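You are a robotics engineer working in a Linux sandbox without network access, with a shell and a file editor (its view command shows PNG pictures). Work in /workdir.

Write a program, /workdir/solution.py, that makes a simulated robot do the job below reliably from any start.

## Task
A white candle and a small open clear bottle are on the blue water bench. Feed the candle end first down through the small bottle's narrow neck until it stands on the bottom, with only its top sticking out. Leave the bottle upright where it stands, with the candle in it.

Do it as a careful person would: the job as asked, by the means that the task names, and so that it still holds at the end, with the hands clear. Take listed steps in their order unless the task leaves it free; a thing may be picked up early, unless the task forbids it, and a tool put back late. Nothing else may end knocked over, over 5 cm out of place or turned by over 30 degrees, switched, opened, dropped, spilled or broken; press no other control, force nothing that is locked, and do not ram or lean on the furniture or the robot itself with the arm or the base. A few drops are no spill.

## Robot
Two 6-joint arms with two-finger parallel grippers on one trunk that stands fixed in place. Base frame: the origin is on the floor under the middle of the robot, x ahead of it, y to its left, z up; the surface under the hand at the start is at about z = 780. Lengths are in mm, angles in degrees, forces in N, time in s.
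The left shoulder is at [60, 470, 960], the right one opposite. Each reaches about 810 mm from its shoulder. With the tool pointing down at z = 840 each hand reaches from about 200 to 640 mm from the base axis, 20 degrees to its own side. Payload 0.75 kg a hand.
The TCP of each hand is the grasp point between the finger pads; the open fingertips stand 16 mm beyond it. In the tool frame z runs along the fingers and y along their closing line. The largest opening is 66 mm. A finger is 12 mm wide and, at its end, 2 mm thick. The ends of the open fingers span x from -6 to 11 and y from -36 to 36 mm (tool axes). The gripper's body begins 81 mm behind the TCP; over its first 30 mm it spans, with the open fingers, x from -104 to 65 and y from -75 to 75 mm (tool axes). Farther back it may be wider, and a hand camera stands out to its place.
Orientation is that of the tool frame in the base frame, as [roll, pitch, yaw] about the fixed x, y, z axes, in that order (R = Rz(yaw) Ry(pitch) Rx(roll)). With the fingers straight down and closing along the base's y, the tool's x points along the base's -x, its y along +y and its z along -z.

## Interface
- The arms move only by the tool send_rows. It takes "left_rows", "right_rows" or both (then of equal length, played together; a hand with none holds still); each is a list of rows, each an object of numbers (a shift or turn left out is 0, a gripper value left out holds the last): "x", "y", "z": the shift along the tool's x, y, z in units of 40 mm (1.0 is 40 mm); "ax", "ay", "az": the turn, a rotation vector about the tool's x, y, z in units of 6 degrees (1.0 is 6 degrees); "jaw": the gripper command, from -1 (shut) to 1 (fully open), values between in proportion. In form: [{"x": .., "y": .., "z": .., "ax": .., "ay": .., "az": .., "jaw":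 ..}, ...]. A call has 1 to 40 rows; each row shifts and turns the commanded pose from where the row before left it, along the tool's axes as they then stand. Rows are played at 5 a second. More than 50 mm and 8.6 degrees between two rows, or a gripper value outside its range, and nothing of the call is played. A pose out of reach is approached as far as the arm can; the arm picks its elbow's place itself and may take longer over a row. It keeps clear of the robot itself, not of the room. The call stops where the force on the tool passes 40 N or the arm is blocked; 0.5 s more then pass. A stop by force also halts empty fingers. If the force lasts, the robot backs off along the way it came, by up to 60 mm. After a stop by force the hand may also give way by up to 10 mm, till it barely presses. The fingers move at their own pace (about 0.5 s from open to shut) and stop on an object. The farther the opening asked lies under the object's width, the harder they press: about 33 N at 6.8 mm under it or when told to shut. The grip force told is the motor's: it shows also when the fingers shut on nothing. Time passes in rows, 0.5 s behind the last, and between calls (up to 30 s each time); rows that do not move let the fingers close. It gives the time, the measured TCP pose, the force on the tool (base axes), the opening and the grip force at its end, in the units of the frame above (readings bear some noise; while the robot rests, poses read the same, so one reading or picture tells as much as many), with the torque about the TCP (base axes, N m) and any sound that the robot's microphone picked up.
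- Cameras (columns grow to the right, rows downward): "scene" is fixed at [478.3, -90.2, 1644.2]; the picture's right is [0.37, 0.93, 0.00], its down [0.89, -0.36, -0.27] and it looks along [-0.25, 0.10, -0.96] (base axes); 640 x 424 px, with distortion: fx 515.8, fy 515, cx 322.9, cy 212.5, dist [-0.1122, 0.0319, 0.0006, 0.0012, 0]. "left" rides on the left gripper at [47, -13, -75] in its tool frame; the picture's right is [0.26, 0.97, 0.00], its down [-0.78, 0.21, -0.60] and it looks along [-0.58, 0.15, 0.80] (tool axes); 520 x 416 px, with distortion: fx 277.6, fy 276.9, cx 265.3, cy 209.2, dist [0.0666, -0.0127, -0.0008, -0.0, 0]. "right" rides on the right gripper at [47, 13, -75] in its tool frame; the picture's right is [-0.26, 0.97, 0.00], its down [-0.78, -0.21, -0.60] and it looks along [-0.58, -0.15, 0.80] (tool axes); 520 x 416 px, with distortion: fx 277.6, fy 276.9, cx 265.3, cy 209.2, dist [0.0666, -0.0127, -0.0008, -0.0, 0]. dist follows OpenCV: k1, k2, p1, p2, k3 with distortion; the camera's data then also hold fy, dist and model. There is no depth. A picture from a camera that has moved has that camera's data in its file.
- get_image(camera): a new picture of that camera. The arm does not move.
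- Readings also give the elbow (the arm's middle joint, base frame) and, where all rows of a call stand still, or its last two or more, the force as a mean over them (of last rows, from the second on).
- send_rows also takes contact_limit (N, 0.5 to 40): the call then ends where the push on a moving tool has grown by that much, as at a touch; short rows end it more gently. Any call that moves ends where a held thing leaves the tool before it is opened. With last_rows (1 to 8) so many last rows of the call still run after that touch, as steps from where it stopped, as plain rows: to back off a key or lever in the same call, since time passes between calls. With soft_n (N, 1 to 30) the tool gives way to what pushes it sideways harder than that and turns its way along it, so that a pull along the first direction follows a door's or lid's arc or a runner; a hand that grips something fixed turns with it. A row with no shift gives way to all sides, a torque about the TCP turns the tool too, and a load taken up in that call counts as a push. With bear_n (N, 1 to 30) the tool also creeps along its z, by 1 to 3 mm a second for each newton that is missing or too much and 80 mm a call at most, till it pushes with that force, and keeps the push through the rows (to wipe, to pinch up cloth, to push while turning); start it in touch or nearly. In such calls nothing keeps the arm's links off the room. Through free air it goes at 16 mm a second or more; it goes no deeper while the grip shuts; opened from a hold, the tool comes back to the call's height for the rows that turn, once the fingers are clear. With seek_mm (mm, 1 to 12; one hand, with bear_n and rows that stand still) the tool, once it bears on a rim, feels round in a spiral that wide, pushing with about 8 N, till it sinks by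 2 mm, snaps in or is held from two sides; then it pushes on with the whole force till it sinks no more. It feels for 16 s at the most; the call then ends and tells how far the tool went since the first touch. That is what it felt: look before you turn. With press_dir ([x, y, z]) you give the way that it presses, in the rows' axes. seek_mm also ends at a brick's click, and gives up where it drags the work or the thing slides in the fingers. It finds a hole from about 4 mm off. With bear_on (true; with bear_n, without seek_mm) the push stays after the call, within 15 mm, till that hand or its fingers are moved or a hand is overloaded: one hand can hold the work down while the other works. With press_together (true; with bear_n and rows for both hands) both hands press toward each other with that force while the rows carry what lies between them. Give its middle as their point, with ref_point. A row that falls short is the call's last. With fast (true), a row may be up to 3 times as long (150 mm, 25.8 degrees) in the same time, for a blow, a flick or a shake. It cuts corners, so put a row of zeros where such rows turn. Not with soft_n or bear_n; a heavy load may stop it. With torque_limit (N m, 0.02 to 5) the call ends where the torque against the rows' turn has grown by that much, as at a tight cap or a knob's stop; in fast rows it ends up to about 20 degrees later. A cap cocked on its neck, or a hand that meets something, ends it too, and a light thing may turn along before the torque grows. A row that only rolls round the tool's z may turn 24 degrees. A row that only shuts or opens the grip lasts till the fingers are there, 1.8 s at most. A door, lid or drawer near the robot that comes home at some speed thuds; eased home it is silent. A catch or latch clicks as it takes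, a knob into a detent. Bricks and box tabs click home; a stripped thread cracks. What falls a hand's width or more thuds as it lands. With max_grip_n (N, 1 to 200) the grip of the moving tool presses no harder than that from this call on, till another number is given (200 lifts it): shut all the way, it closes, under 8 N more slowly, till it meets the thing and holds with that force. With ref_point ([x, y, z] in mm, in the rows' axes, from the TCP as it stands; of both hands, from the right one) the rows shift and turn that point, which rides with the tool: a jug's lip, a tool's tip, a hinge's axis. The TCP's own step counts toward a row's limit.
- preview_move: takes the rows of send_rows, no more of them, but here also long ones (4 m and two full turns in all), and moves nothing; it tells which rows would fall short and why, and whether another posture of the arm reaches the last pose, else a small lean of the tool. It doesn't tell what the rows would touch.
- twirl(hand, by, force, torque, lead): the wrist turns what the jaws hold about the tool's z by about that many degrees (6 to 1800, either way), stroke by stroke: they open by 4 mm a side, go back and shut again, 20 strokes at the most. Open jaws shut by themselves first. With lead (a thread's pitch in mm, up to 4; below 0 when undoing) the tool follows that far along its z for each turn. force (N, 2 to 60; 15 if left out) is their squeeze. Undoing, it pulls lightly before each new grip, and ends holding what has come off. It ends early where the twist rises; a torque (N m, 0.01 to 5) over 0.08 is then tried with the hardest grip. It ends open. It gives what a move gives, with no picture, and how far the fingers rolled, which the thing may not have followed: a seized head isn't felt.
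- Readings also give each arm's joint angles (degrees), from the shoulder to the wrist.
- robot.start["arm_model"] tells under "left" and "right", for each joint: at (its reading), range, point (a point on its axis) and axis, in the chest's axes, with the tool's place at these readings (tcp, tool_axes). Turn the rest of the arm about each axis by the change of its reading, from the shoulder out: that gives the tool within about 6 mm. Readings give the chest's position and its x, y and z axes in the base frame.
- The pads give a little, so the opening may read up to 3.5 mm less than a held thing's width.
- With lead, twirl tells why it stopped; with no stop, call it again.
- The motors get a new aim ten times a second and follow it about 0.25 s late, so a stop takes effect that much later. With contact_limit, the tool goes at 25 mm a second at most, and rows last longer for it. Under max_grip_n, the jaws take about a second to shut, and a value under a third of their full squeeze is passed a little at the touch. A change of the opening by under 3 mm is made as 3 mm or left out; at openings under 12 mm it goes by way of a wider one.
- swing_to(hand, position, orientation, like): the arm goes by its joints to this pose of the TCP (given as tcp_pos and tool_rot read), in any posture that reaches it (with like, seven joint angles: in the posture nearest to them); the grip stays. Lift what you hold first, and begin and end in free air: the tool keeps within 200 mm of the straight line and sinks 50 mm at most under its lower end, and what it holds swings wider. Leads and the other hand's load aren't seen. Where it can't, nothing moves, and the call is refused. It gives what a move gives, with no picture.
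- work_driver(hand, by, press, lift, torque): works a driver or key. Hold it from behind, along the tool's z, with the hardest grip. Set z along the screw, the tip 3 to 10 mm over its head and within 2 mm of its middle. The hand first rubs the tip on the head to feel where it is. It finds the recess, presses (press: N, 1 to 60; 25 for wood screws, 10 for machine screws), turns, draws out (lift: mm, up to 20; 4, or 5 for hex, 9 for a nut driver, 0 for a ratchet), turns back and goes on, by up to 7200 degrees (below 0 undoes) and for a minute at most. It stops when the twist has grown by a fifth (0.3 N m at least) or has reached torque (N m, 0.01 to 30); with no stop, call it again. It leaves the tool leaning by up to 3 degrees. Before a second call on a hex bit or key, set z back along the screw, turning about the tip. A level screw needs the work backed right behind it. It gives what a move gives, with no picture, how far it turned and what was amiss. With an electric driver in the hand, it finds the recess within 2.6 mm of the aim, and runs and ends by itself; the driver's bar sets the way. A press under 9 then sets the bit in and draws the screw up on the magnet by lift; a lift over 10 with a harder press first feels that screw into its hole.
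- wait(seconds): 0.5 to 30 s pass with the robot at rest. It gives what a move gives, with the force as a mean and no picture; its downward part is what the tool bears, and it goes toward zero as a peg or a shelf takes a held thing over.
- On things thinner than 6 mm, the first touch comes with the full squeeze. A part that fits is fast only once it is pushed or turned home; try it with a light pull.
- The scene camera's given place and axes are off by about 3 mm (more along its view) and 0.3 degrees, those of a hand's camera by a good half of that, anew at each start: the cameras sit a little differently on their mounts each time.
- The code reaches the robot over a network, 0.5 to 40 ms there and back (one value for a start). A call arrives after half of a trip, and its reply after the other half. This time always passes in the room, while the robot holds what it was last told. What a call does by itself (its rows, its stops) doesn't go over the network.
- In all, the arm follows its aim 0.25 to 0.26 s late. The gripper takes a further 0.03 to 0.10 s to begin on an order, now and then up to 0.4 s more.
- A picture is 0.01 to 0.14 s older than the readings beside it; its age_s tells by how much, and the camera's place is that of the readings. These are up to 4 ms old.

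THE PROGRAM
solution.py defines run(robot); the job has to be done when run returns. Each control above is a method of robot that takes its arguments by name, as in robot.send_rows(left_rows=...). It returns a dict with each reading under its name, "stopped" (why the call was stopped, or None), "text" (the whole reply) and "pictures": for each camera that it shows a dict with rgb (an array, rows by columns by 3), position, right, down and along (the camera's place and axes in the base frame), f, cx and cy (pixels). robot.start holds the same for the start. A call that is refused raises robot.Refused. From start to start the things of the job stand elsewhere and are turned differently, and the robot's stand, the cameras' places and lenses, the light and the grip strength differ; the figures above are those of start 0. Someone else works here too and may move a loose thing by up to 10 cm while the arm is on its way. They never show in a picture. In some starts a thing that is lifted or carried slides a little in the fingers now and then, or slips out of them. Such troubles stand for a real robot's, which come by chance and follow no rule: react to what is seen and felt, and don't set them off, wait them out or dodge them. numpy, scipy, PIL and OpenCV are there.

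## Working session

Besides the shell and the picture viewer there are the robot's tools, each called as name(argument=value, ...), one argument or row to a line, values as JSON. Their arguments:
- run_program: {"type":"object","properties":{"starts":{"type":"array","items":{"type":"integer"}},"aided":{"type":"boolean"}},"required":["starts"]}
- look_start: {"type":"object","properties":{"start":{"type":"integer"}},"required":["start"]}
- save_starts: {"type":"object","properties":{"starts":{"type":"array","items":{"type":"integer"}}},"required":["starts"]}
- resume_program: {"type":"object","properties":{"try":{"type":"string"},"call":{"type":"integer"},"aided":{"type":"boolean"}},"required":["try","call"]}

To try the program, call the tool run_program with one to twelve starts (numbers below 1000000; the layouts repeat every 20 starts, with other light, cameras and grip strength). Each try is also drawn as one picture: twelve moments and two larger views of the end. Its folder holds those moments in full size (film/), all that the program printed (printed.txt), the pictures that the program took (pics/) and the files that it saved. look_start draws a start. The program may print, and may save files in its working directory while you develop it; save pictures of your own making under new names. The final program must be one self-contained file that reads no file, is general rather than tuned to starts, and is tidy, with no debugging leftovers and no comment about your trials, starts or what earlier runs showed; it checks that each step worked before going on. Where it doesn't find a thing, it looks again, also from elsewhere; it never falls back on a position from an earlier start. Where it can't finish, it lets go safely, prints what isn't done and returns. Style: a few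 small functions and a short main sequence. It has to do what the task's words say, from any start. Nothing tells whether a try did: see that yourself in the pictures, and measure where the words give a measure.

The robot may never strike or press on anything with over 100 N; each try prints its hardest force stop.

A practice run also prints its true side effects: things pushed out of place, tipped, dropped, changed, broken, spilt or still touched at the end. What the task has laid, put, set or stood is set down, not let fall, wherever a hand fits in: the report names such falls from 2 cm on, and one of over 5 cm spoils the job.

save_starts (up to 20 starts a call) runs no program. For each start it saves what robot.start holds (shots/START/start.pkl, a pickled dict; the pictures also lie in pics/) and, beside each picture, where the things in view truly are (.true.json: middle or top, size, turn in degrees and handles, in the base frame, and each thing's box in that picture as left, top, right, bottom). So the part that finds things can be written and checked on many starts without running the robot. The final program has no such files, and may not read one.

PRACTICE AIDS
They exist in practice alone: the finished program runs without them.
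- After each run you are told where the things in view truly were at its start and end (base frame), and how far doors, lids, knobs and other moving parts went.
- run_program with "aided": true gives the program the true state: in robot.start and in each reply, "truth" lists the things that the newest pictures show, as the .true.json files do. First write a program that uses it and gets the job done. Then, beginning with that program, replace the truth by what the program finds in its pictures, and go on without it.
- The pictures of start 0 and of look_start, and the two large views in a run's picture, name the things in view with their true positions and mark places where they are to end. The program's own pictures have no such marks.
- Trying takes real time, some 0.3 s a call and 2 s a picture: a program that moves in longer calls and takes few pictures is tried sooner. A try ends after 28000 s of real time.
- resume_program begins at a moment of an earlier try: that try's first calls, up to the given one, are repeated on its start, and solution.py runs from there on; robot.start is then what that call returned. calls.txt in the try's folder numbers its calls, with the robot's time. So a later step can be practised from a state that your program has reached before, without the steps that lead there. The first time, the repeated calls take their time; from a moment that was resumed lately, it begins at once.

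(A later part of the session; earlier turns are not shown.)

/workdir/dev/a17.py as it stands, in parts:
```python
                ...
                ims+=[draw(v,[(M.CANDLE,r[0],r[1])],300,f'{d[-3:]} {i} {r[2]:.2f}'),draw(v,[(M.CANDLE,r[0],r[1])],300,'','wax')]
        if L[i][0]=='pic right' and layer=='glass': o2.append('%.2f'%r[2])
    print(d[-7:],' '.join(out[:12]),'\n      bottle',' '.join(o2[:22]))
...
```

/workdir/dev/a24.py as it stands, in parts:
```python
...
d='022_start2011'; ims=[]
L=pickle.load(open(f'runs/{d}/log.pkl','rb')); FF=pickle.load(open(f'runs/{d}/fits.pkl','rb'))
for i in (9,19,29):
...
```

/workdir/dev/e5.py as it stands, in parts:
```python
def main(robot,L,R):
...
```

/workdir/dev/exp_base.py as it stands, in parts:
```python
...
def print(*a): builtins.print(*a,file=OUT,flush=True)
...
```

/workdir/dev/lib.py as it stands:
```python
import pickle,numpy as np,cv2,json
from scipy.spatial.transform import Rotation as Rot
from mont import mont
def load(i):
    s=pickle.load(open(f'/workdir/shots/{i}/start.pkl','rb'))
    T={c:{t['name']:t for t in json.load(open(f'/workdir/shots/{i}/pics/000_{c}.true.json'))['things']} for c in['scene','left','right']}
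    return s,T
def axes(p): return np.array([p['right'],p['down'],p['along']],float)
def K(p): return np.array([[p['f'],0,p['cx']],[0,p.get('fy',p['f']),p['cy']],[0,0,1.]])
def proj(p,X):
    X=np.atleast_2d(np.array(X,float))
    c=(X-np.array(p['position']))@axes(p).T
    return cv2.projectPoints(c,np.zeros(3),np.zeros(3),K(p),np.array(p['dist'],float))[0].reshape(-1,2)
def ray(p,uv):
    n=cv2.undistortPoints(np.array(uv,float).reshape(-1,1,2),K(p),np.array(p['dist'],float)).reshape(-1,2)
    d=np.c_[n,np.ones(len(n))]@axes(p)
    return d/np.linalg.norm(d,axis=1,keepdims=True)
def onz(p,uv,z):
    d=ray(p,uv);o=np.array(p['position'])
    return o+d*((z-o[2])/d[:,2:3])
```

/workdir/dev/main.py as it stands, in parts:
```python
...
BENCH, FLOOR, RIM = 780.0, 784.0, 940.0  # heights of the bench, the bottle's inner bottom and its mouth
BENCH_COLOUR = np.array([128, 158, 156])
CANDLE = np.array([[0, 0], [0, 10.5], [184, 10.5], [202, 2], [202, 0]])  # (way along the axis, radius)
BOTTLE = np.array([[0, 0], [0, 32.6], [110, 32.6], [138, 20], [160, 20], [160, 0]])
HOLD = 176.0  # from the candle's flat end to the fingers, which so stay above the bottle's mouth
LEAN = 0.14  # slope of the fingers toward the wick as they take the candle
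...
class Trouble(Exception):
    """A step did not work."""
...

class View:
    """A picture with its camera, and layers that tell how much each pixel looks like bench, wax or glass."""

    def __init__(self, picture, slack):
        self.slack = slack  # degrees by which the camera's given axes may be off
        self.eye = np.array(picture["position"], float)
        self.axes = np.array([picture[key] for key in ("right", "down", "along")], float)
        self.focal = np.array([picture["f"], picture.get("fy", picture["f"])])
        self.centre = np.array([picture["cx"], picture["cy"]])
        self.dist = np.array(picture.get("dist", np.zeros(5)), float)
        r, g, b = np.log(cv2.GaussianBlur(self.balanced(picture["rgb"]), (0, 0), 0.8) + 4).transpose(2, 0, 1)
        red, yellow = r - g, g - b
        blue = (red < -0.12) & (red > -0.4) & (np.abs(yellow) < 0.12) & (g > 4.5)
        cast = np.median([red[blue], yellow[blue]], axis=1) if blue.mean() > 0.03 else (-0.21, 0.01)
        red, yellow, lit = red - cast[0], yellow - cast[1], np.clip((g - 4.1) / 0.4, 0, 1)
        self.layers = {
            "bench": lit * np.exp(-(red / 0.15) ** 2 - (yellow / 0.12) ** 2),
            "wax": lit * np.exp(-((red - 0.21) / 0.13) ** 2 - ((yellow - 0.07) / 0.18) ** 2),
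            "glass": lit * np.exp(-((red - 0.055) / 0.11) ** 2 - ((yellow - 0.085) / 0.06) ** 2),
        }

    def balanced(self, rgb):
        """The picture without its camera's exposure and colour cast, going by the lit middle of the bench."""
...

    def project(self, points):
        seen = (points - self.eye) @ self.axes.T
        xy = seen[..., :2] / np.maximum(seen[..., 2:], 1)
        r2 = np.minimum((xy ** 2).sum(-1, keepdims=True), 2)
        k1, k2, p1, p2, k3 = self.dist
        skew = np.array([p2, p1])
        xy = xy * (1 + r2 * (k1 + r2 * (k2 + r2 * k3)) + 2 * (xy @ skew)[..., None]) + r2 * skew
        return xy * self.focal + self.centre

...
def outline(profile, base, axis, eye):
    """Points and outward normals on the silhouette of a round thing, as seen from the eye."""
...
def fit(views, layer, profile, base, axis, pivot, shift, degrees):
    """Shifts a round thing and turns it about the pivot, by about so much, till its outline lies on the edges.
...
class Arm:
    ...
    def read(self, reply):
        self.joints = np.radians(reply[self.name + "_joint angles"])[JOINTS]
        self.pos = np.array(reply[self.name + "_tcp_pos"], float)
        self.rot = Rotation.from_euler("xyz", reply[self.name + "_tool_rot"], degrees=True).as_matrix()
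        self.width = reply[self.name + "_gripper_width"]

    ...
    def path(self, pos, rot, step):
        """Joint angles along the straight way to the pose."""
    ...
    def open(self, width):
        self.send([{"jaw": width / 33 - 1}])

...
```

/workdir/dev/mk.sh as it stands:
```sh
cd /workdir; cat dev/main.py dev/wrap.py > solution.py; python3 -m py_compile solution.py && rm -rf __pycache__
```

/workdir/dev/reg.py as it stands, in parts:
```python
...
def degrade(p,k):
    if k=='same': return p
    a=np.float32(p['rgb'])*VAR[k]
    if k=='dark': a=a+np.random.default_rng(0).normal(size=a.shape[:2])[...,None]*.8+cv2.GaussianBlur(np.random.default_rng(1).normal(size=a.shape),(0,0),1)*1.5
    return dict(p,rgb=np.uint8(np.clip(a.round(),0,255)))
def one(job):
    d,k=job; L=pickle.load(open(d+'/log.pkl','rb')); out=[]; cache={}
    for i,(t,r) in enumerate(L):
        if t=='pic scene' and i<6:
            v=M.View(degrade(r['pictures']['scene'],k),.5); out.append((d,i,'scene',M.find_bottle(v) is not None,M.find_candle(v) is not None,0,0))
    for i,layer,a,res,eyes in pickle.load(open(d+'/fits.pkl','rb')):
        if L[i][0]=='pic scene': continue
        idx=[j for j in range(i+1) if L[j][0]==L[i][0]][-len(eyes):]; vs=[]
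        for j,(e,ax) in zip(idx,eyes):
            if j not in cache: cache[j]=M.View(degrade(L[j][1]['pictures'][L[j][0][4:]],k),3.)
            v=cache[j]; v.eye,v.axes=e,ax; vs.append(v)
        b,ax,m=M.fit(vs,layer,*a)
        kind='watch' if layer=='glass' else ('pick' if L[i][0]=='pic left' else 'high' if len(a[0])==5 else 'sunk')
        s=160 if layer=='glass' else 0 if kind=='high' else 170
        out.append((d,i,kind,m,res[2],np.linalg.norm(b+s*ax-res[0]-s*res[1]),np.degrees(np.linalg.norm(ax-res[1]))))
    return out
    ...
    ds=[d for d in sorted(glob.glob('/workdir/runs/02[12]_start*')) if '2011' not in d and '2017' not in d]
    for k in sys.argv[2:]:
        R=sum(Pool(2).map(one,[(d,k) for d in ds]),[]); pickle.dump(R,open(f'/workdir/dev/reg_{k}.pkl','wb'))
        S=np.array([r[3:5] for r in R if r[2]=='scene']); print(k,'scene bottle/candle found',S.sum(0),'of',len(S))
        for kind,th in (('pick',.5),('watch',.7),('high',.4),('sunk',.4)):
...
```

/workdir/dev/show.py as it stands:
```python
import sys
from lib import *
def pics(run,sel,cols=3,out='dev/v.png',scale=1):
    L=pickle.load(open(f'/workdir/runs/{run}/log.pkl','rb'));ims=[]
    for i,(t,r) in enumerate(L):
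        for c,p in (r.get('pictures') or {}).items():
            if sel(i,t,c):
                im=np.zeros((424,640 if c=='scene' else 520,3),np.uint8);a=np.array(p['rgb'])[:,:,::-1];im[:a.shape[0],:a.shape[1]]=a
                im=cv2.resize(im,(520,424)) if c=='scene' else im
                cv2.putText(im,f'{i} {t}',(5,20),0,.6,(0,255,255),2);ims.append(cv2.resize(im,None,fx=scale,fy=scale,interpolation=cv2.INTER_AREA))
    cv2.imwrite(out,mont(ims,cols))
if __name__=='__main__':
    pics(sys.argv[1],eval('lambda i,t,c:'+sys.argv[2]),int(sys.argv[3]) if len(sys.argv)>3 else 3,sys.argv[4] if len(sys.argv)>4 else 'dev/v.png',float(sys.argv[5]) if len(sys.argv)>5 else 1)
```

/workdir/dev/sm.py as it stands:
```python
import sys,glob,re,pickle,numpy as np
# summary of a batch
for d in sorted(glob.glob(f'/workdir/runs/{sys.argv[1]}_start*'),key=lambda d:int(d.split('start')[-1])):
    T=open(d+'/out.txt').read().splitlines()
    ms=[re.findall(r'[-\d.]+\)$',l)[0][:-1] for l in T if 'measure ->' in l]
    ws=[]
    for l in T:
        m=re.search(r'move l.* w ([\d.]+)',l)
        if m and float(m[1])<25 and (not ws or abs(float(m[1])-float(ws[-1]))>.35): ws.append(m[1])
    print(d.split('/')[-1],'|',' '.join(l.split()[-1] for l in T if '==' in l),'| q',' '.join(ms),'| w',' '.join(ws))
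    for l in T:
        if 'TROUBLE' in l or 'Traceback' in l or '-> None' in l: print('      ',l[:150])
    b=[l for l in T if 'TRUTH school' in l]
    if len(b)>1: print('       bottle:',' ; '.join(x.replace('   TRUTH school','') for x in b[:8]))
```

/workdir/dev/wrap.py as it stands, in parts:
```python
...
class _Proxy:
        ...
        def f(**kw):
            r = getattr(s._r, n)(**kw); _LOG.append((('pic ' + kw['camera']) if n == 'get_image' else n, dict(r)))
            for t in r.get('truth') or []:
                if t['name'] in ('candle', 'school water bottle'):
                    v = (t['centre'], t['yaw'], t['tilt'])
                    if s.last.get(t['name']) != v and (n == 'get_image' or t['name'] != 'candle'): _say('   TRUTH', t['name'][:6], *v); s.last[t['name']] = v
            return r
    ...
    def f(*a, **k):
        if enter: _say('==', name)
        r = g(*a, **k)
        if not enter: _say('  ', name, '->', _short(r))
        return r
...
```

```bash
cd /workdir/dev && ls ../runs | cut -c1-3 | uniq -c | tail -5; python3 sm.py 038 | cut -c1-330 | awk '!seen[substr($0,12)]++' | head -50; grep -v "move [lr]" ../runs/038_start3087/out.txt | head -50 | cut -c1-140
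```

```text
      2 019
      4 020
     10 021
     12 022
      6 038
038_start2011 | survey make_room pick stand_up feed let_go | q 1.00 0.99 0.94 0.81 0.81 0.74 0.76 1.00 | w 19.6 19.2
038_start3025 | survey make_room pick stand_up feed let_go | q 1.00 0.86 0.92 0.95 0.83 0.82 0.76 0.74 0.89 | w 19.4
038_start3035 | survey make_room pick pick stand_up put_back survey make_room pick stand_up put_back survey make_room pick stand_up feed let_go | q 0.73 0.75 0.87 0.80 0.88 0.68 0.71 0.51 0.62 0.68 | w 19.2 16.8
       43 TROUBLE stopped in row 6 (left hand): the held thing left the tool; the commanded pose is now the measured one
038_start3076 | survey make_room pick pick stand_up feed let_go | q 0.75 0.95 0.92 0.67 0.81 0.81 0.62 0.76 | w 19.3
038_start3087 | survey make_room pick stand_up feed put_back survey make_room pick stand_up feed put_back survey make_room pick stand_up feed put_back survey make_room pick stand_up feed put_back survey make_room pick stand_up feed put_back survey make_room pick stand_up feed put_back survey make_room pick stand_up feed put_back
       137 TROUBLE the candle does not go down into the bottle
       1032 TROUBLE the candle does not go down into the bottle
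       1049 TROUBLE the bottle is not where it was
038_start3106 | survey make_room pick stand_up feed let_go | q 0.91 0.98 0.95 0.81 0.99 0.99 0.98 0.99 0.96 0.95 0.81 0.83 0.72 0.59 1.00 | w 19.4
0 == survey
1    TRUTH school [365.0, -93.0, 860.0] -83.0 0
3    TRUTH candle [370.0, 120.0, 789.0] 0.0 90
3    find_bottle -> [365.9 -94.4 780. ]
3    find_candle -> ([369.4 219.8 789. ] [   0. -100.    0.])
3 == make_room
3 == pick
8    close_look -> ([388.9 231.  784.2] [-11. -99.   0.] M)
10    close_look -> ([389.1 228.  780.1] [-11. -99.   0.] M)
12    close_look -> ([390.2 229.3 778.1] [-11. -99.  -0.] M)
17    close_look -> ([390.7 229.7 777.8] [-11. -99.  -0.] M)
18 == stand_up
20 == feed
22    TRUTH candle [358.0, -94.0, 1084.0] 6.0 5
24    TRUTH candle [358.0, -95.0, 1085.0] 6.0 5
24    measure -> ([350.2 -96.2 987.7] [  9.   1. 100.] 0.96)
24    next_height -> 968.00
26    TRUTH candle [363.0, -93.0, 1066.0] 6.0 0
28    TRUTH candle [364.0, -93.0, 1065.0] 6.0 0
28    measure -> ([364.9 -93.2 967.1] [  2.  -0. 100.] 0.98)
28    next_height -> 952.00
32    TRUTH candle [361.0, -95.0, 1049.0] 6.0 1
34    TRUTH candle [361.0, -95.0, 1051.0] 6.0 1
34    measure -> ([363.4 -95.4 950.1] [ -0.  -0. 100.] 0.97)
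34    next_height -> 922.00
36    TRUTH candle [361.0, -95.0, 1025.0] 6.0 1
38    TRUTH candle [361.0, -95.0, 1023.0] 6.0 1
38    measure -> ([362.2 -96.5 929.6] [ -1.   0. 100.] 0.92)
38    next_height -> 879.62
40    TRUTH candle [365.0, -94.0, 974.0] 6.0 0
42    TRUTH candle [365.0, -94.0, 973.0] 6.0 0
42    measure -> ([365.7 -95.2 877.5] [ -0.   0. 100.] 0.88)
42    next_height -> 827.53
44    TRUTH candle [364.0, -93.0, 923.0] 5.0 0
46    TRUTH candle [364.0, -93.0, 922.0] 5.0 0
46    measure -> ([361.7 -96.1 830.5] [  5.   1. 100.] 0.78)
46    next_height -> 794.00
48    TRUTH candle [363.0, -93.0, 885.0] 5.0 3
50    TRUTH candle [363.0, -92.0, 885.0] 5.0 3
54    TRUTH candle [371.0, 49.0, 1090.0] 6.0 3
54    find_bottle -> [365.8 -94.3 780. ]
57    TRUTH candle [368.0, -90.0, 1078.0] 6.0 3
59    TRUTH candle [368.0, -90.0, 1079.0] 6.0 3
59    measure -> ([375.8 -91.  980.9] [ -2.  -0. 100.] 0.94)
59    next_height -> 952.00
61    TRUTH candle [360.0, -92.0, 1049.0] 6.0 2
63    TRUTH candle [359.0, -92.0, 1047.0] 6.0 1
63    measure -> ([362.4 -91.7 947.6] [ -1.  -1. 100.] 0.98)
63    next_height -> 952.00
67    TRUTH candle [366.0, -94.0, 1053.0] 6.0 1
```

```bash
cd /workdir && python3 dev/show.py 038_start3087 "c=='right' and 0<i<45" 3 dev/v.png 1
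```

```text
(no output)
```

View /workdir/dev/v.png

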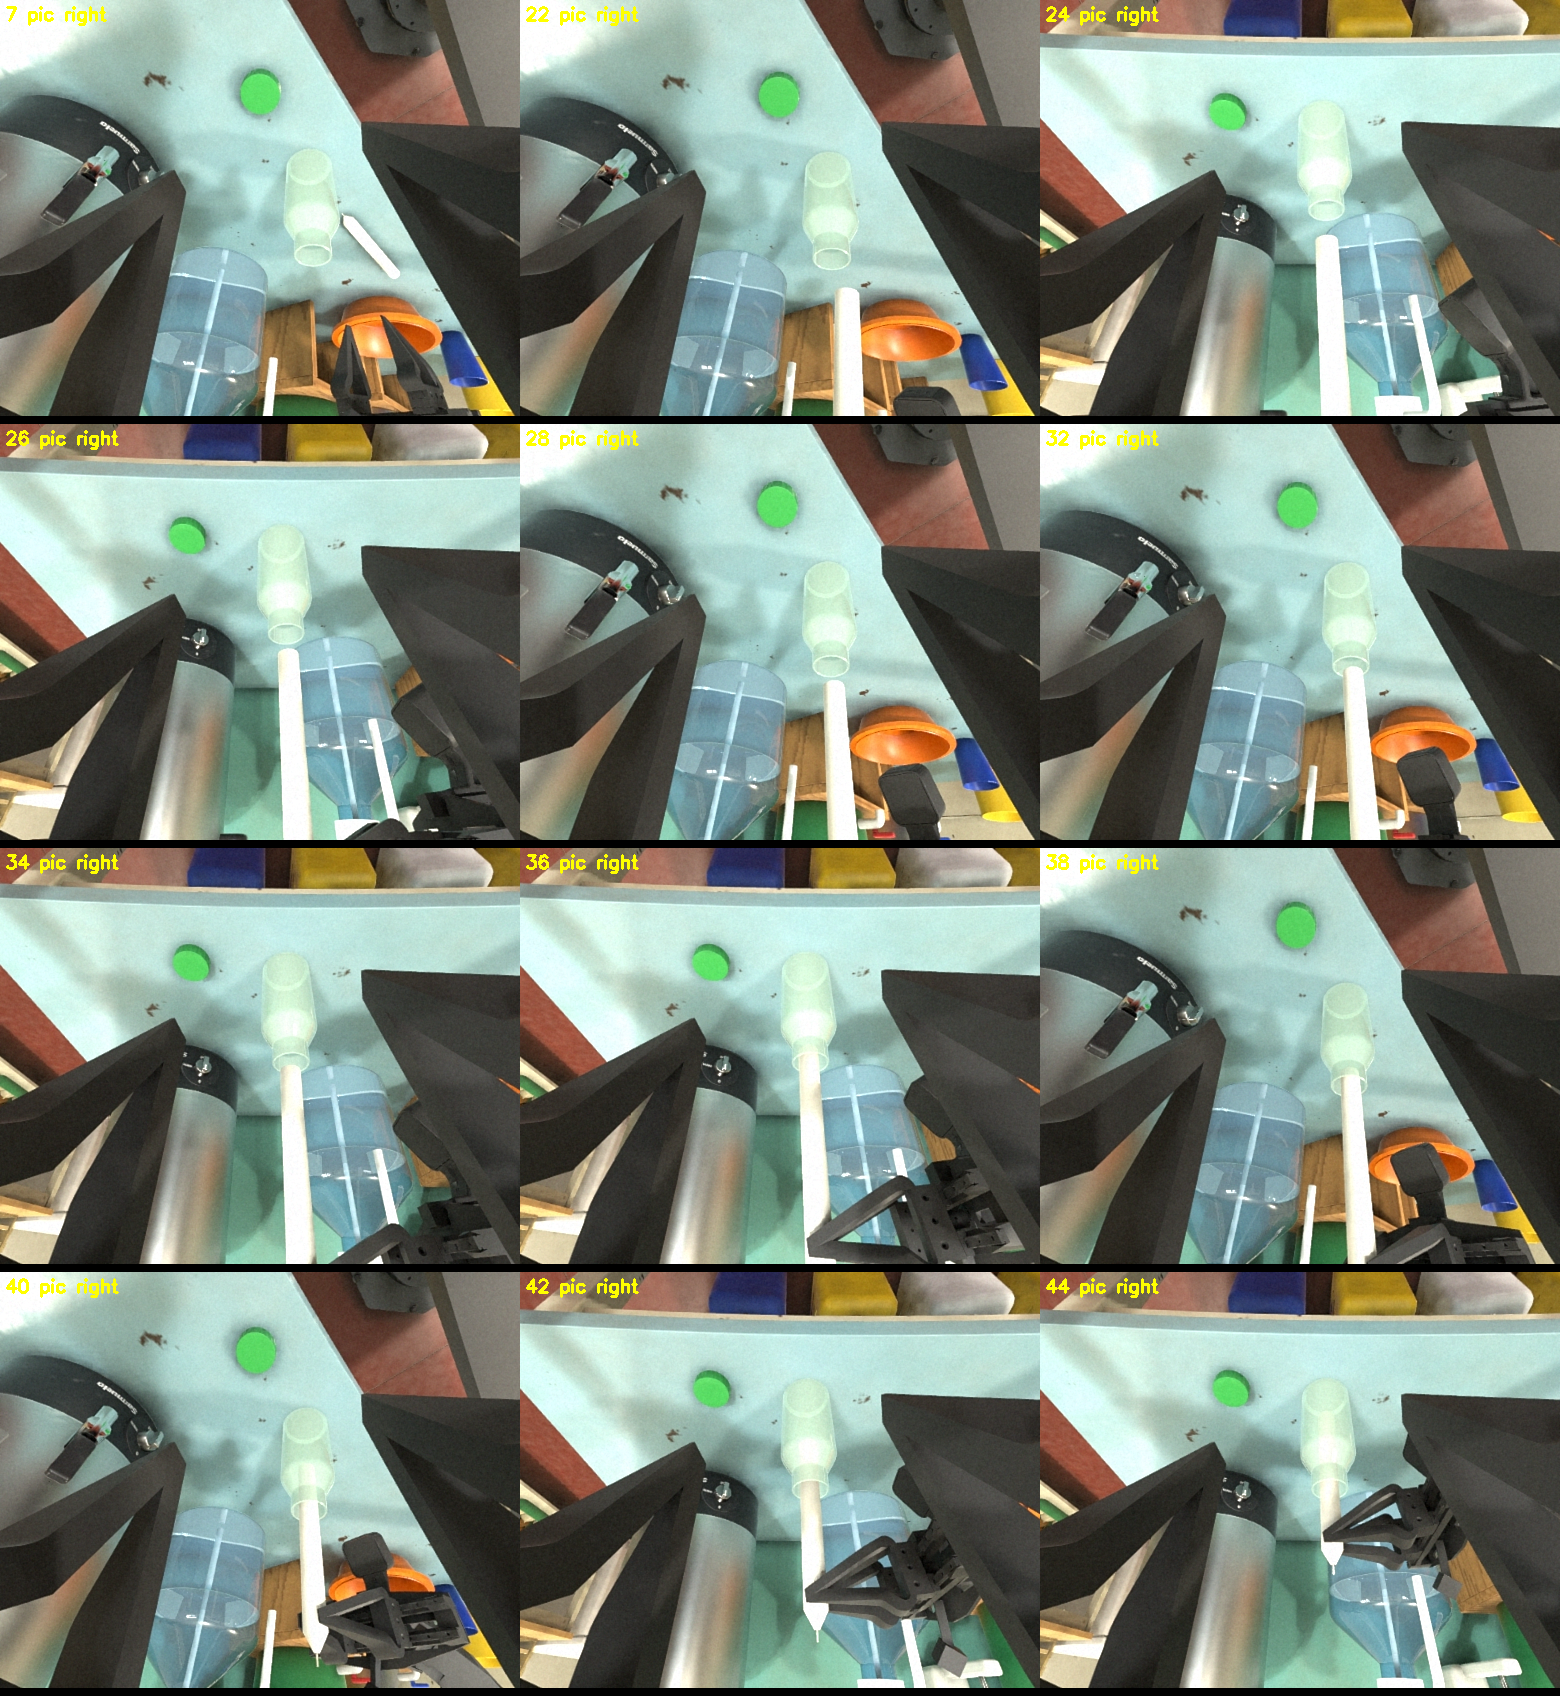

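```bash
cd /workdir && cat > dev/a30.py <<'E'
import sys,pickle,numpy as np,cv2
sys.path.insert(0,'dev'); from main import *
np.set_printoptions(suppress=True,linewidth=200,precision=2)
ims=[]
for d,sel in (('038_start3087',(22,24,42,48,50)),('038_start3106',None),('038_start3035',None)):
    L=pickle.load(open(f'runs/{d}/log.pkl','rb')); FF=[f for f in pickle.load(open(f'runs/{d}/fits.pkl','rb')) if f[1]=='glass' and L[f[0]][0]=='pic right' and f[0]<140]
    print(d,' '.join(f'{f[0]}:{f[3][2]:.2f}' for f in FF))
    for F in ([f for f in FF if f[0] in sel] if sel else sorted(FF,key=lambda f:f[3][2])[:2]):
        pic=L[F[0]][1]['pictures']['right']; v=View(pic,3.); base,axis,m=F[3]
        a=np.uint8(np.clip(v.balanced(pic['rgb'])[...,::-1],0,255)).copy(); b=cv2.cvtColor(np.uint8(v.layers['glass']*255),cv2.COLOR_GRAY2BGR)
        p,n=outline(BOTTLE,base,axis,v.eye); px=v.project(p); x,y=px.mean(0).astype(int); x0,y0=x-43,y-75
        a,b=[cv2.resize(im[y0:y0+160,x0:x0+86],None,fx=2,fy=2) for im in (a,b)]; c=b.copy()
        for q in px: cv2.circle(c,tuple(np.int32(((q-[x0,y0])*2+.5).round())),1,(0,0,255),-1)
        cv2.putText(a,f'{F[0]} {m:.2f}',(3,15),0,.5,(0,0,0),1); ims.append(np.vstack([a,b,c]))
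        if F[0] in (24,50): print(pic['rgb'][y0+20:y0+130:15,x0+4:x0+86:10].reshape(-1,27))
cv2.imwrite('dev/v.png',np.hstack(ims))
E
python3 dev/a30.py
```

```text
038_start3087 7:0.86 22:0.98 24:0.91 26:1.00 28:0.93 32:0.84 34:0.92 36:0.91 38:0.89 40:0.91 42:0.91 44:0.91 46:0.72 48:0.87 50:0.58 57:0.81 59:1.00 61:0.91 63:0.90 67:0.91 69:0.94 71:0.87 73:0.83 75:0.63 77:0.91 84:0.35 86:0.89 93:0.63 95:0.94 102:0.71 104:0.93 106:0.91 108:0.56 115:0.82 117:1.00 120:0.86 122:0.59 129:0.96 131:0.84 135:0.91 137:0.77
[[215 255 249 212 255 244 205 244 237 217 254 224 227 255 232 218 255 225 205 245 237 209 250 242 202 245 238]
 [202 244 238 193 235 226 206 244 213 221 251 226 226 254 230 221 255 225 210 245 223 213 252 239 209 249 242]
 [195 238 229 188 233 229 208 247 217 243 255 246 236 255 234 228 255 232 204 242 215 190 226 214 203 245 237]
 [181 221 217 189 234 226 203 244 216 228 253 227 234 253 236 229 255 226 204 241 215 176 213 202 180 217 208]
 [160 197 190 174 220 209 226 254 233 255 255 255 253 250 255 255 255 255 234 255 232 162 203 194 160 194 186]
 [157 195 184 162 204 194 228 255 229 253 253 254 253 253 255 255 255 253 244 255 223 132 165 159 129 163 153]
 [187 232 227 186 229 225 177 223 216 210 245 218 226 255 232 227 255 223 132 171 161 129 166 159 130 161 156]
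 [159 202 195 167 215 205 166 215 208 207 242 214 222 253 231 217 252 232 195 235 220 169 216 211 155 199 195]]
[[218 255 254 211 252 249 202 245 233 221 253 226 232 255 236 219 253 223 204 245 240 211 252 246 208 252 246]
 [201 245 237 188 233 222 212 249 221 222 253 227 230 254 224 223 255 225 221 255 237 199 238 228 204 244 236]
 [184 226 220 179 225 220 207 242 216 239 254 241 250 255 241 225 254 227 204 240 214 146 177 167 172 213 209]
 [178 221 218 176 221 217 206 246 212 239 255 239 253 254 241 231 255 230 207 239 212 125 155 142 159 194 186]
 [131 163 159 138 176 171 230 255 232 254 255 254 255 255 255 255 255 255 240 255 239 124 155 149 130 160 148]
 [117 144 136 112 144 137 227 254 225 255 255 255 255 255 255 255 255 255 240 255 226 125 153 144  76  88  83]
 [162 206 203 154 199 195 164 207 201 218 254 224 253 254 241 215 233 203  99 117 104  96  93  88  70  66  59]
 [162 205 199 183 230 222 198 244 237 214 253 226 133 134 120  82  81  78  44  45  40  40  46  42  46  48  42]]
038_start3106 7:1.00 22:0.80 24:0.98 26:0.92 28:0.84 30:0.83 32:0.92 34:0.93 36:0.90 38:0.64 40:0.93 47:1.00 49:1.00 53:0.91 55:0.92 57:0.57 59:0.92 66:1.00 68:0.94 70:0.30 72:0.91 79:1.00 81:1.00 84:0.91 86:0.91 88:0.91 90:0.91 92:0.93 94:0.91 96:0.82 98:0.92 100:0.86 102:0.89 107:0.92 109:0.86 113:0.88 115:0.90
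038_start3035 7:0.96 31:0.96 52:1.00 73:0.94 88:0.97 90:1.00 92:0.91 94:0.91 98:0.93 100:0.96 103:0.91 105:0.90 107:0.88 109:0.90 111:0.89 113:0.88 115:0.83 117:0.88 119:0.85 121:0.83 127:0.82 129:0.86 133:0.89 135:0.89
```

View /workdir/dev/v.png

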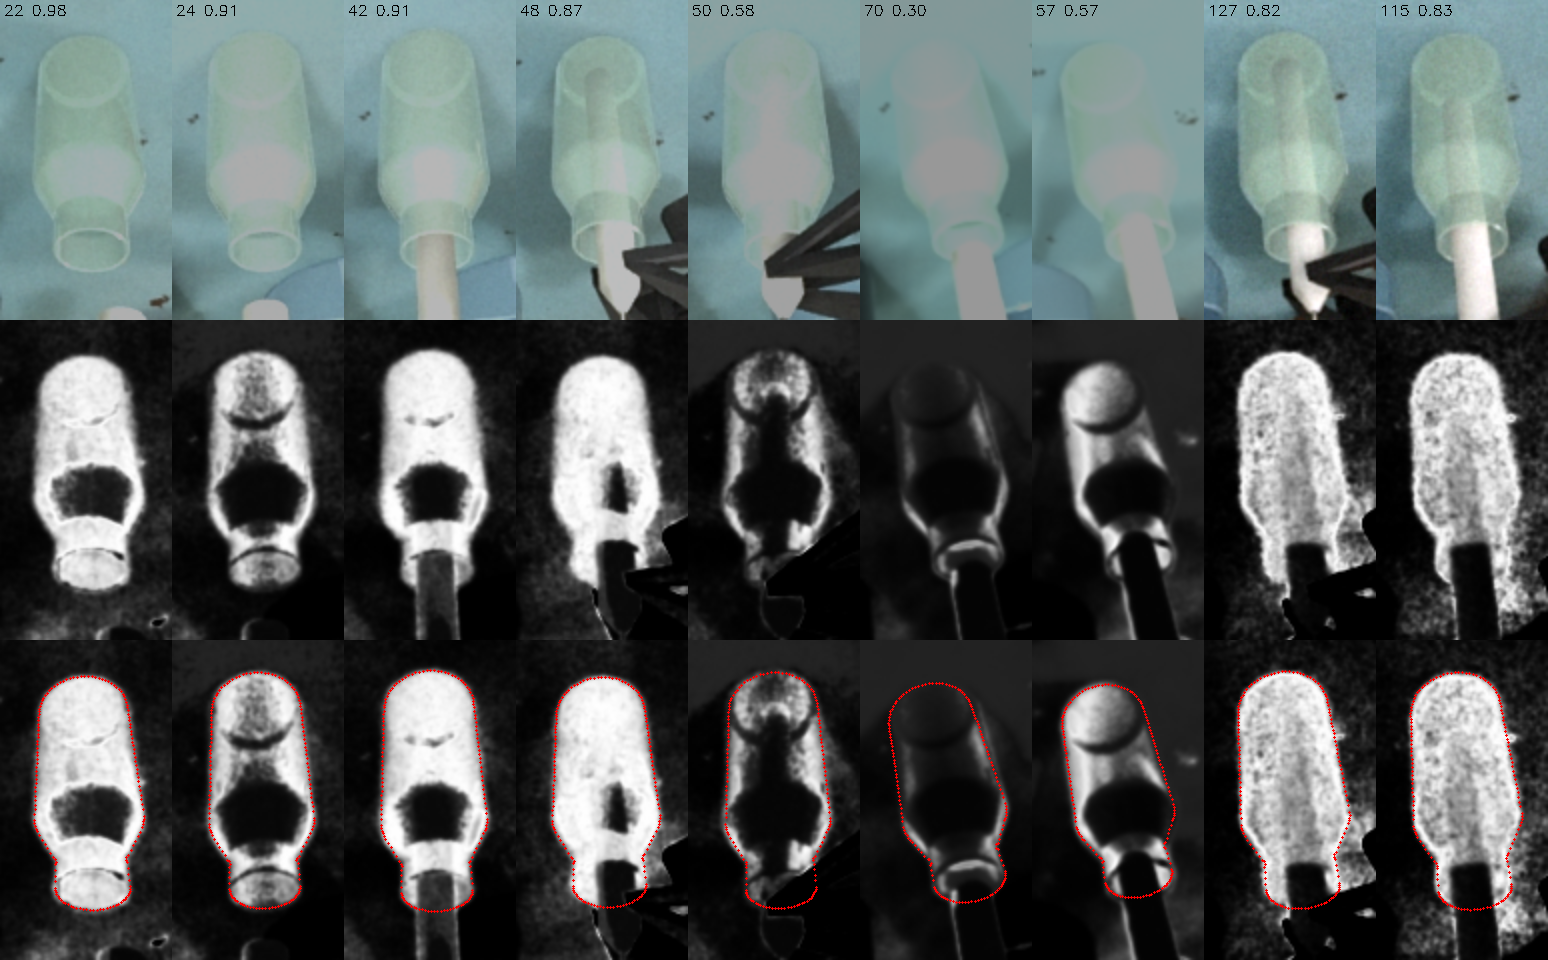

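```bash
cd /workdir && cp dev/main.py dev/main_v4.py && python3 - <<'E'
p='dev/main.py'; s=open(p).read()
def rep(a,b):
    global s
    assert s.count(a)==1,a
    s=s.replace(a,b)
i=s.index('        r, g, b = np.log(cv2.GaussianBlur(self.balanced'); j=s.index('    def project(self')
s=s[:i]+'''        rgb = cv2.GaussianBlur(np.float32(picture["rgb"]), (0, 0), 0.8)
        logs, burnt = np.log(rgb / self.bench_colour(rgb) + 0.03), np.clip((rgb - 244) / 8, 0, 1)
        lit = np.clip((logs[..., 1] + 0.95) / 0.4, 0, 1)
        self.layers = {name: lit * likeness(logs, burnt, *look) for name, look in LOOKS.items()}

    def bench_colour(self, rgb):
        """The colour that this camera, with its exposure and cast, gives the lit middle of the bench."""
        pixels = self.project(np.mgrid[280:521:4, -400:401:4, BENCH:BENCH + 1].reshape(3, -1).T)
        column, row = pixels[((pixels > 0) & (pixels < rgb.shape[1::-1])).all(1)].astype(int).T
        colours = rgb[row, column] + 0.5
        colours = colours[colours.max(1) < 248]
        if len(colours) < 100:
            raise Trouble("the camera does not see the bench")
        colours = colours[colours[:, 1] > 0.6 * np.percentile(colours[:, 1], 90)]
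        colours = colours[np.argsort(colours[:, 0] / colours[:, 2])[:int(len(colours) * 0.7)]]  # not glare, nor wax
        return np.median(colours[:, 1]) * np.median(colours / colours[:, 1:2], axis=0)

'''+s[j:]
rep('''BENCH_COLOUR = np.array([128, 158, 156])
''','')
rep('''HOLD = 176.0''','''LOOKS = {  # logarithmic colour against the bench's, and how far red-to-green and green-to-blue may stray from it
    "bench": ((0, 0, 0), (0.15, 0.12)),
    "wax": ((0.21, 0, -0.07), (0.13, 0.18)),
    "glass": ((0.055, 0, -0.085), (0.11, 0.06)),
}
HOLD = 176.0''')
rep('''class View:
''','''def likeness(logs, burnt, colour, spread):
    """How near each pixel is to the colour, whatever its brightness; a burnt-out channel may truly be brighter."""
    off = logs - colour
    off += burnt * (off.max(2, keepdims=True) - off)
    return np.exp(-((np.diff(off) / spread) ** 2).sum(2))


class View:
''')
open(p,'w').write(s)
p='dev/reg.py'; s=open(p).read()
rep('''    for k in sys.argv[2:]:
''','''    for k in sys.argv[2:]:
        if k.isdigit(): ds=glob.glob(f'/workdir/runs/*_start{k}')[-1:]; k='same'
''')
rep("        if L[i][0]=='pic scene': continue\n","        if L[i][0]=='pic scene' or i>300: continue\n")
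open(p,'w').write(s)
E
export OMP_NUM_THREADS=1 OPENBLAS_NUM_THREADS=1; time python3 dev/reg.py main same warm dark b13 b15 b17 3087 3106 3035 3025
```

```text
same scene bottle/candle found [20 20] of 20
   pick  n 116 fail 0 match [0.77 0.85 0.96] was [0.74 0.85 0.96] dpos [ 1.05  5.83 14.13] dang [0.18 1.41 4.45]
   watch n 366 fail 0 match [0.79 0.83 0.92] was [0.76 0.83 0.92] dpos [ 1.21  6.53 10.62] dang [0.13 0.8  1.46]
   high  n 49 fail 0 match [0.76 0.81 0.96] was [0.77 0.8  0.95] dpos [0.21 0.68 1.51] dang [0.03 0.18 0.68]
   sunk  n 120 fail 0 match [0.51 0.6  0.8 ] was [0.49 0.61 0.81] dpos [0.2  1.35 3.  ] dang [0.09 0.66 0.96]
warm scene bottle/candle found [20 17] of 20
   pick  n 116 fail 0 match [0.79 0.85 0.97] was [0.74 0.85 0.96] dpos [ 3.9  15.25 22.51] dang [0.98 3.75 4.93]
   watch n 366 fail 0 match [0.79 0.82 0.92] was [0.76 0.83 0.92] dpos [1.48 5.91 9.61] dang [0.17 0.72 1.21]
   high  n 49 fail 0 match [0.68 0.81 0.94] was [0.77 0.8  0.95] dpos [0.89 1.43 2.06] dang [0.37 0.82 0.95]
   sunk  n 120 fail 0 match [0.51 0.59 0.77] was [0.49 0.61 0.81] dpos [0.88 3.02 5.4 ] dang [0.38 0.94 1.43]
dark scene bottle/candle found [20 20] of 20
   pick  n 116 fail 0 match [0.71 0.79 0.93] was [0.74 0.85 0.96] dpos [ 1.31  4.49 15.35] dang [0.35 1.62 5.49]
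   watch n 366 fail 2 match [0.66 0.76 0.88] was [0.76 0.83 0.92] dpos [1.99 5.71 8.04] dang [0.33 0.82 1.66]
   high  n 49 fail 0 match [0.79 0.83 0.95] was [0.77 0.8  0.95] dpos [0.23 0.5  0.79] dang [0.07 0.17 0.21]
   sunk  n 120 fail 0 match [0.49 0.61 0.81] was [0.49 0.61 0.81] dpos [0.25 2.29 3.34] dang [0.19 0.66 1.64]
b13 scene bottle/candle found [20 20] of 20
   pick  n 116 fail 0 match [0.79 0.88 0.96] was [0.74 0.85 0.96] dpos [ 1.04  4.35 19.9 ] dang [0.19 1.13 4.36]
   watch n 366 fail 0 match [0.75 0.83 0.92] was [0.76 0.83 0.92] dpos [ 1.5   7.19 10.74] dang [0.21 1.05 1.61]
   high  n 49 fail 0 match [0.76 0.84 0.95] was [0.77 0.8  0.95] dpos [0.25 0.68 1.62] dang [0.07 0.16 0.45]
   sunk  n 120 fail 0 match [0.54 0.6  0.8 ] was [0.49 0.61 0.81] dpos [0.32 1.67 3.02] dang [0.14 0.59 1.02]
b15 scene bottle/candle found [17 20] of 20
   pick  n 116 fail 0 match [0.71 0.88 0.96] was [0.74 0.85 0.96] dpos [ 1.14  5.64 19.31] dang [0.26 1.48 6.85]
   watch n 366 fail 34 match [0.52 0.62 0.91] was [0.76 0.83 0.92] dpos [ 4.06 12.12 16.41] dang [0.54 1.85 2.7 ]
   high  n 49 fail 0 match [0.74 0.75 0.94] was [0.77 0.8  0.95] dpos [ 0.41  2.57 10.68] dang [0.09 0.35 0.58]
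   sunk  n 120 fail 0 match [0.46 0.62 0.78] was [0.49 0.61 0.81] dpos [0.7  3.55 4.62] dang [0.24 1.07 1.66]
b17 scene bottle/candle found [ 5 19] of 20
   pick  n 116 fail 0 match [0.54 0.64 0.94] was [0.74 0.85 0.96] dpos [ 2.97 28.33 40.72] dang [0.55 8.47 9.55]
   watch n 366 fail 228 match [0.17 0.35 0.62] was [0.76 0.83 0.92] dpos [ 7.48 23.62 40.23] dang [0.95 2.79 8.86]
   high  n 49 fail 0 match [0.64 0.65 0.85] was [0.77 0.8  0.95] dpos [ 0.88 12.19 13.39] dang [0.2  0.61 0.75]
   sunk  n 120 fail 6 match [0.24 0.4  0.73] was [0.49 0.61 0.81] dpos [1.19 4.52 7.39] dang [0.46 1.87 2.89]
same scene bottle/candle found [1 1] of 1
   pick  n 8 fail 0 match [0.88 0.88 0.96] was [0.88 0.89 0.96] dpos [0.55 4.1  4.54] dang [0.15 1.2  1.31]
   watch n 82 fail 0 match [0.81 0.88 0.93] was [0.35 0.55 0.9 ] dpos [ 3.96 18.82 24.19] dang [0.35 1.25 2.01]
   high  n 20 fail 0 match [0.58 0.8  0.98] was [0.59 0.84 0.97] dpos [0.64 1.   1.04] dang [0.24 0.43 0.44]
   sunk  n 7 fail 0 match [0.68 0.73 0.92] was [0.78 0.8  0.91] dpos [0.4  2.14 2.33] dang [0.26 0.35 0.37]
same scene bottle/candle found [1 1] of 1
   pick  n 4 fail 0 match [0.87 0.88 0.97] was [0.87 0.88 0.97] dpos [0.56 1.99 2.24] dang [0.21 0.58 0.65]
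   watch n 37 fail 0 match [0.85 0.89 0.93] was [0.3  0.63 0.91] dpos [ 2.79  7.71 12.72] dang [0.28 0.75 2.06]
   high  n 7 fail 0 match [0.92 0.94 0.99] was [0.91 0.92 0.98] dpos [0.34 0.87 0.91] dang [0.13 0.19 0.21]
   sunk  n 8 fail 0 match [0.59 0.63 0.82] was [0.59 0.64 0.82] dpos [0.15 0.21 0.21] dang [0.1  0.17 0.19]
same scene bottle/candle found [1 1] of 1
   pick  n 16 fail 0 match [0.89 0.9  0.97] was [0.9  0.9  0.98] dpos [0.54 2.54 2.9 ] dang [0.09 0.83 0.92]
   watch n 24 fail 0 match [0.81 0.82 0.9 ] was [0.82 0.83 0.9 ] dpos [2.42 3.48 4.3 ] dang [0.23 0.44 0.52]
   high  n 4 fail 0 match [0.75 0.75 0.78] was [0.73 0.73 0.77] dpos [0.29 0.82 0.9 ] dang [0.06 0.12 0.13]
   sunk  n 6 fail 0 match [0.51 0.54 0.7 ] was [0.51 0.54 0.68] dpos [0.18 0.28 0.3 ] dang [0.06 0.32 0.39]
same scene bottle/candle found [1 1] of 1
   pick  n 4 fail 0 match [0.88 0.89 0.96] was [0.9  0.91 0.96] dpos [1.73 4.92 5.34] dang [0.66 1.38 1.48]
   watch n 19 fail 0 match [0.85 0.85 0.93] was [0.84 0.86 0.92] dpos [1.86 2.99 3.3 ] dang [0.22 0.35 0.49]
   high  n 3 fail 0 match [0.86 0.86 0.92] was [0.86 0.86 0.92] dpos [0.37 0.46 0.47] dang [0.05 0.07 0.08]
   sunk  n 6 fail 0 match [0.63 0.65 0.81] was [0.74 0.75 0.82] dpos [0.89 1.34 1.43] dang [0.09 0.35 0.44]
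real	4m42.903s
user	8m10.674s
sys	0m7.767s
```

```bash
cd /workdir && export OMP_NUM_THREADS=1 OPENBLAS_NUM_THREADS=1; python3 dev/reg.py main 2011; cat > dev/a31.py <<'E'
import sys,pickle,numpy as np,cv2
k=sys.argv[1]; kind=sys.argv[2]; sys.argv=['','main']; sys.path.insert(0,'dev'); from main import *; import reg
R=sorted([r for r in pickle.load(open(f'dev/reg_{k}.pkl','rb')) if r[2]==kind],key=lambda r:-r[5])[:12:2]; ims=[]
for d,i,*r in R:
    L=pickle.load(open(f'{d}/log.pkl','rb')); F=[f for f in pickle.load(open(f'{d}/fits.pkl','rb')) if f[0]==i][-1]
    pic=reg.degrade(L[i][1]['pictures'][L[i][0][4:]],k); v=View(pic,3.); base,axis,m=fit([v],F[1],*F[2]); print(d[-9:],i,np.round(r[1:],2),base.round(),F[3][0].round(),L[i][1]['left_tcp_pos'])
    a=np.ascontiguousarray(pic['rgb'][...,::-1]); b=cv2.cvtColor(np.uint8(v.layers[F[1]]*255),cv2.COLOR_GRAY2BGR)
    for q in v.project(outline(F[2][0],base,axis,v.eye)[0]):
        for im in (a,b): cv2.circle(im,tuple(np.int32(q.round())),0,(0,0,255),-1)
    ims.append(np.vstack([a[:,150:380],b[:,150:380]]))
cv2.imwrite('dev/v.png',np.hstack(ims))
E
python3 dev/a31.py warm pick
```

```text
same scene bottle/candle found [1 1] of 1
   pick  n 4 fail 0 match [0.88 0.89 0.97] was [0.89 0.9  0.97] dpos [ 1.81 12.36 14.15] dang [1.01 3.25 3.57]
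   watch n 17 fail 0 match [0.8  0.83 0.92] was [0.8  0.83 0.92] dpos [1.48 3.47 3.5 ] dang [0.18 0.33 0.38]
   high  n 2 fail 0 match [0.99 0.99 1.  ] was [0.99 0.99 1.  ] dpos [0.12 0.16 0.16] dang [0.01 0.01 0.01]
   sunk  n 6 fail 0 match [0.72 0.73 0.8 ] was [0.74 0.75 0.81] dpos [0.19 0.33 0.34] dang [0.07 0.19 0.2 ]Traceback (most recent call last):
  File "/workdir/dev/a31.py", line 6, in <module>
    pic=reg.degrade(L[i][1]['pictures'][L[i][0][4:]],k); v=View(pic,3.); base,axis,m=fit([v],F[1],*F[2]); print(d[-9:],i,np.round(r[1:],2),base.round(),F[3][0].round(),L[i][1]['left_tcp_pos'])
                                                                                                                                                                        ~~~~~~~^^^^^^^^^^^^^^^^
KeyError: 'left_tcp_pos'
```

View /workdir/dev/v.png

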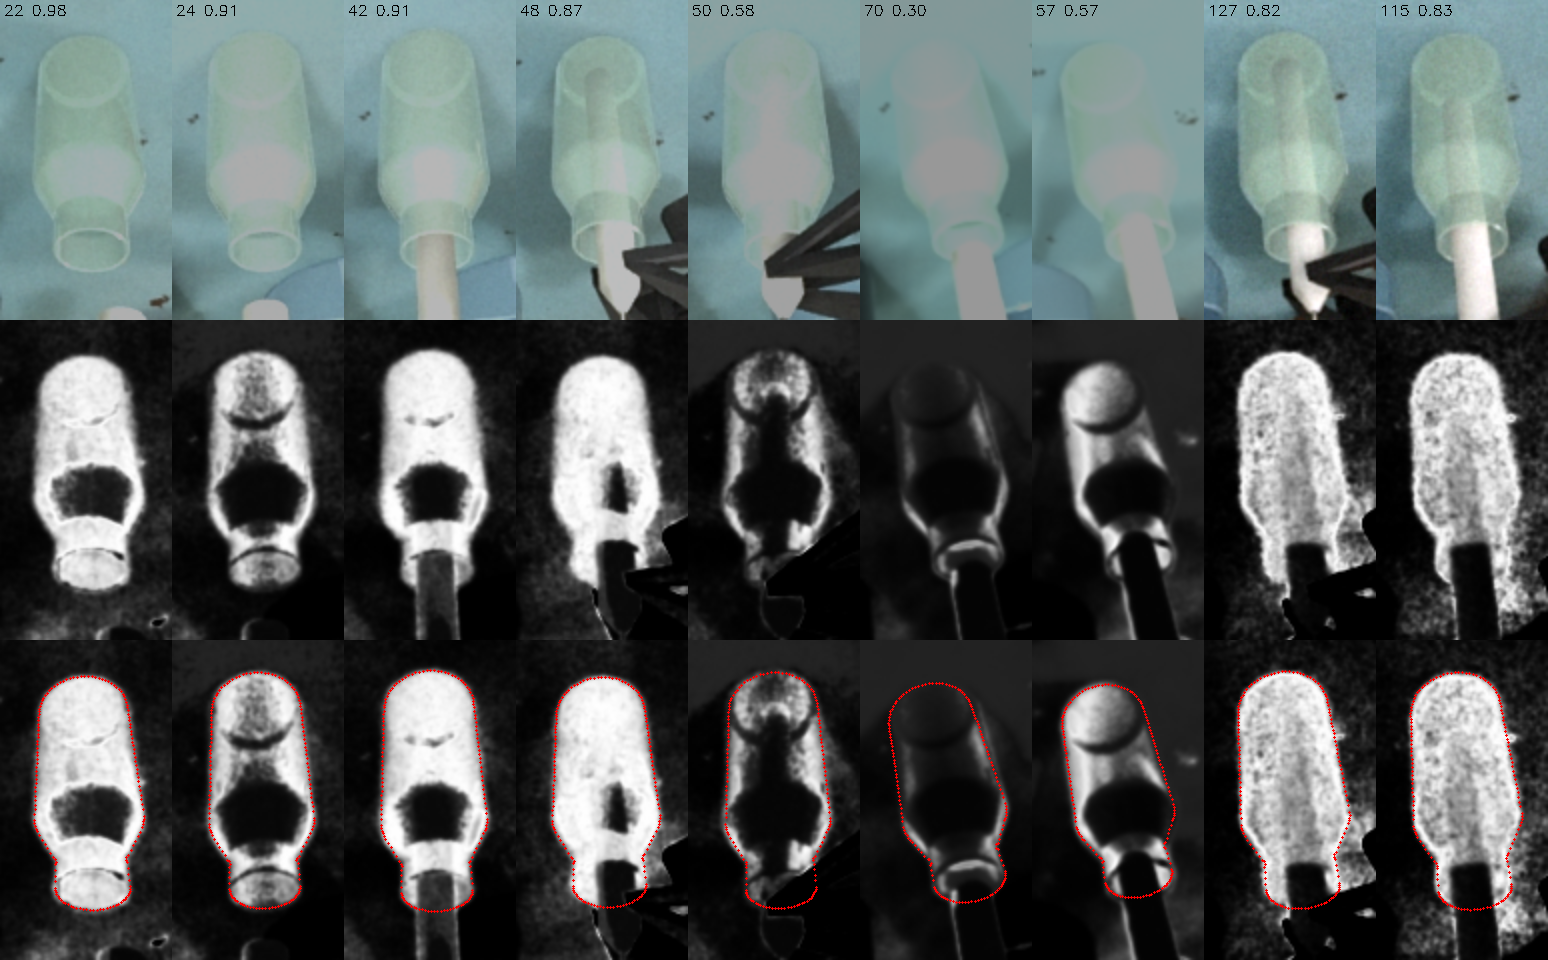

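```bash
cd /workdir && sed -i "s/,L\[i\]\[1\]\['left_tcp_pos'\])/,v.eye.round())/" dev/a31.py && python3 dev/a31.py warm pick && python3 -c "
import cv2; im=cv2.imread('dev/v.png'); cv2.imwrite('dev/v.png',im[416:])"
```

```text
start2001 8 [ 0.99  0.96 22.51  4.93] [394. 235. 791.] [394. 230. 798.] [ 433.    4. 1051.]
start2012 8 [ 1.    1.   17.87  0.52] [374. 182. 784.] [374. 175. 798.] [ 383.   35. 1054.]
start1007 9 [ 1.    1.   16.31  4.11] [389. 235. 793.] [389. 233. 797.] [ 386.    3. 1053.]
start2012 30 [ 0.98  0.99 15.15  4.02] [376. 210. 790.] [375. 208. 793.] [ 380.  -10. 1061.]
start1015 9 [ 0.99  0.99 14.7   0.67] [377. 185. 784.] [377. 178. 795.] [ 382.   30. 1052.]
start1012 17 [ 0.92  0.76 14.16  4.43] [371. 176. 787.] [371. 178. 786.] [380.  32. 874.]
```

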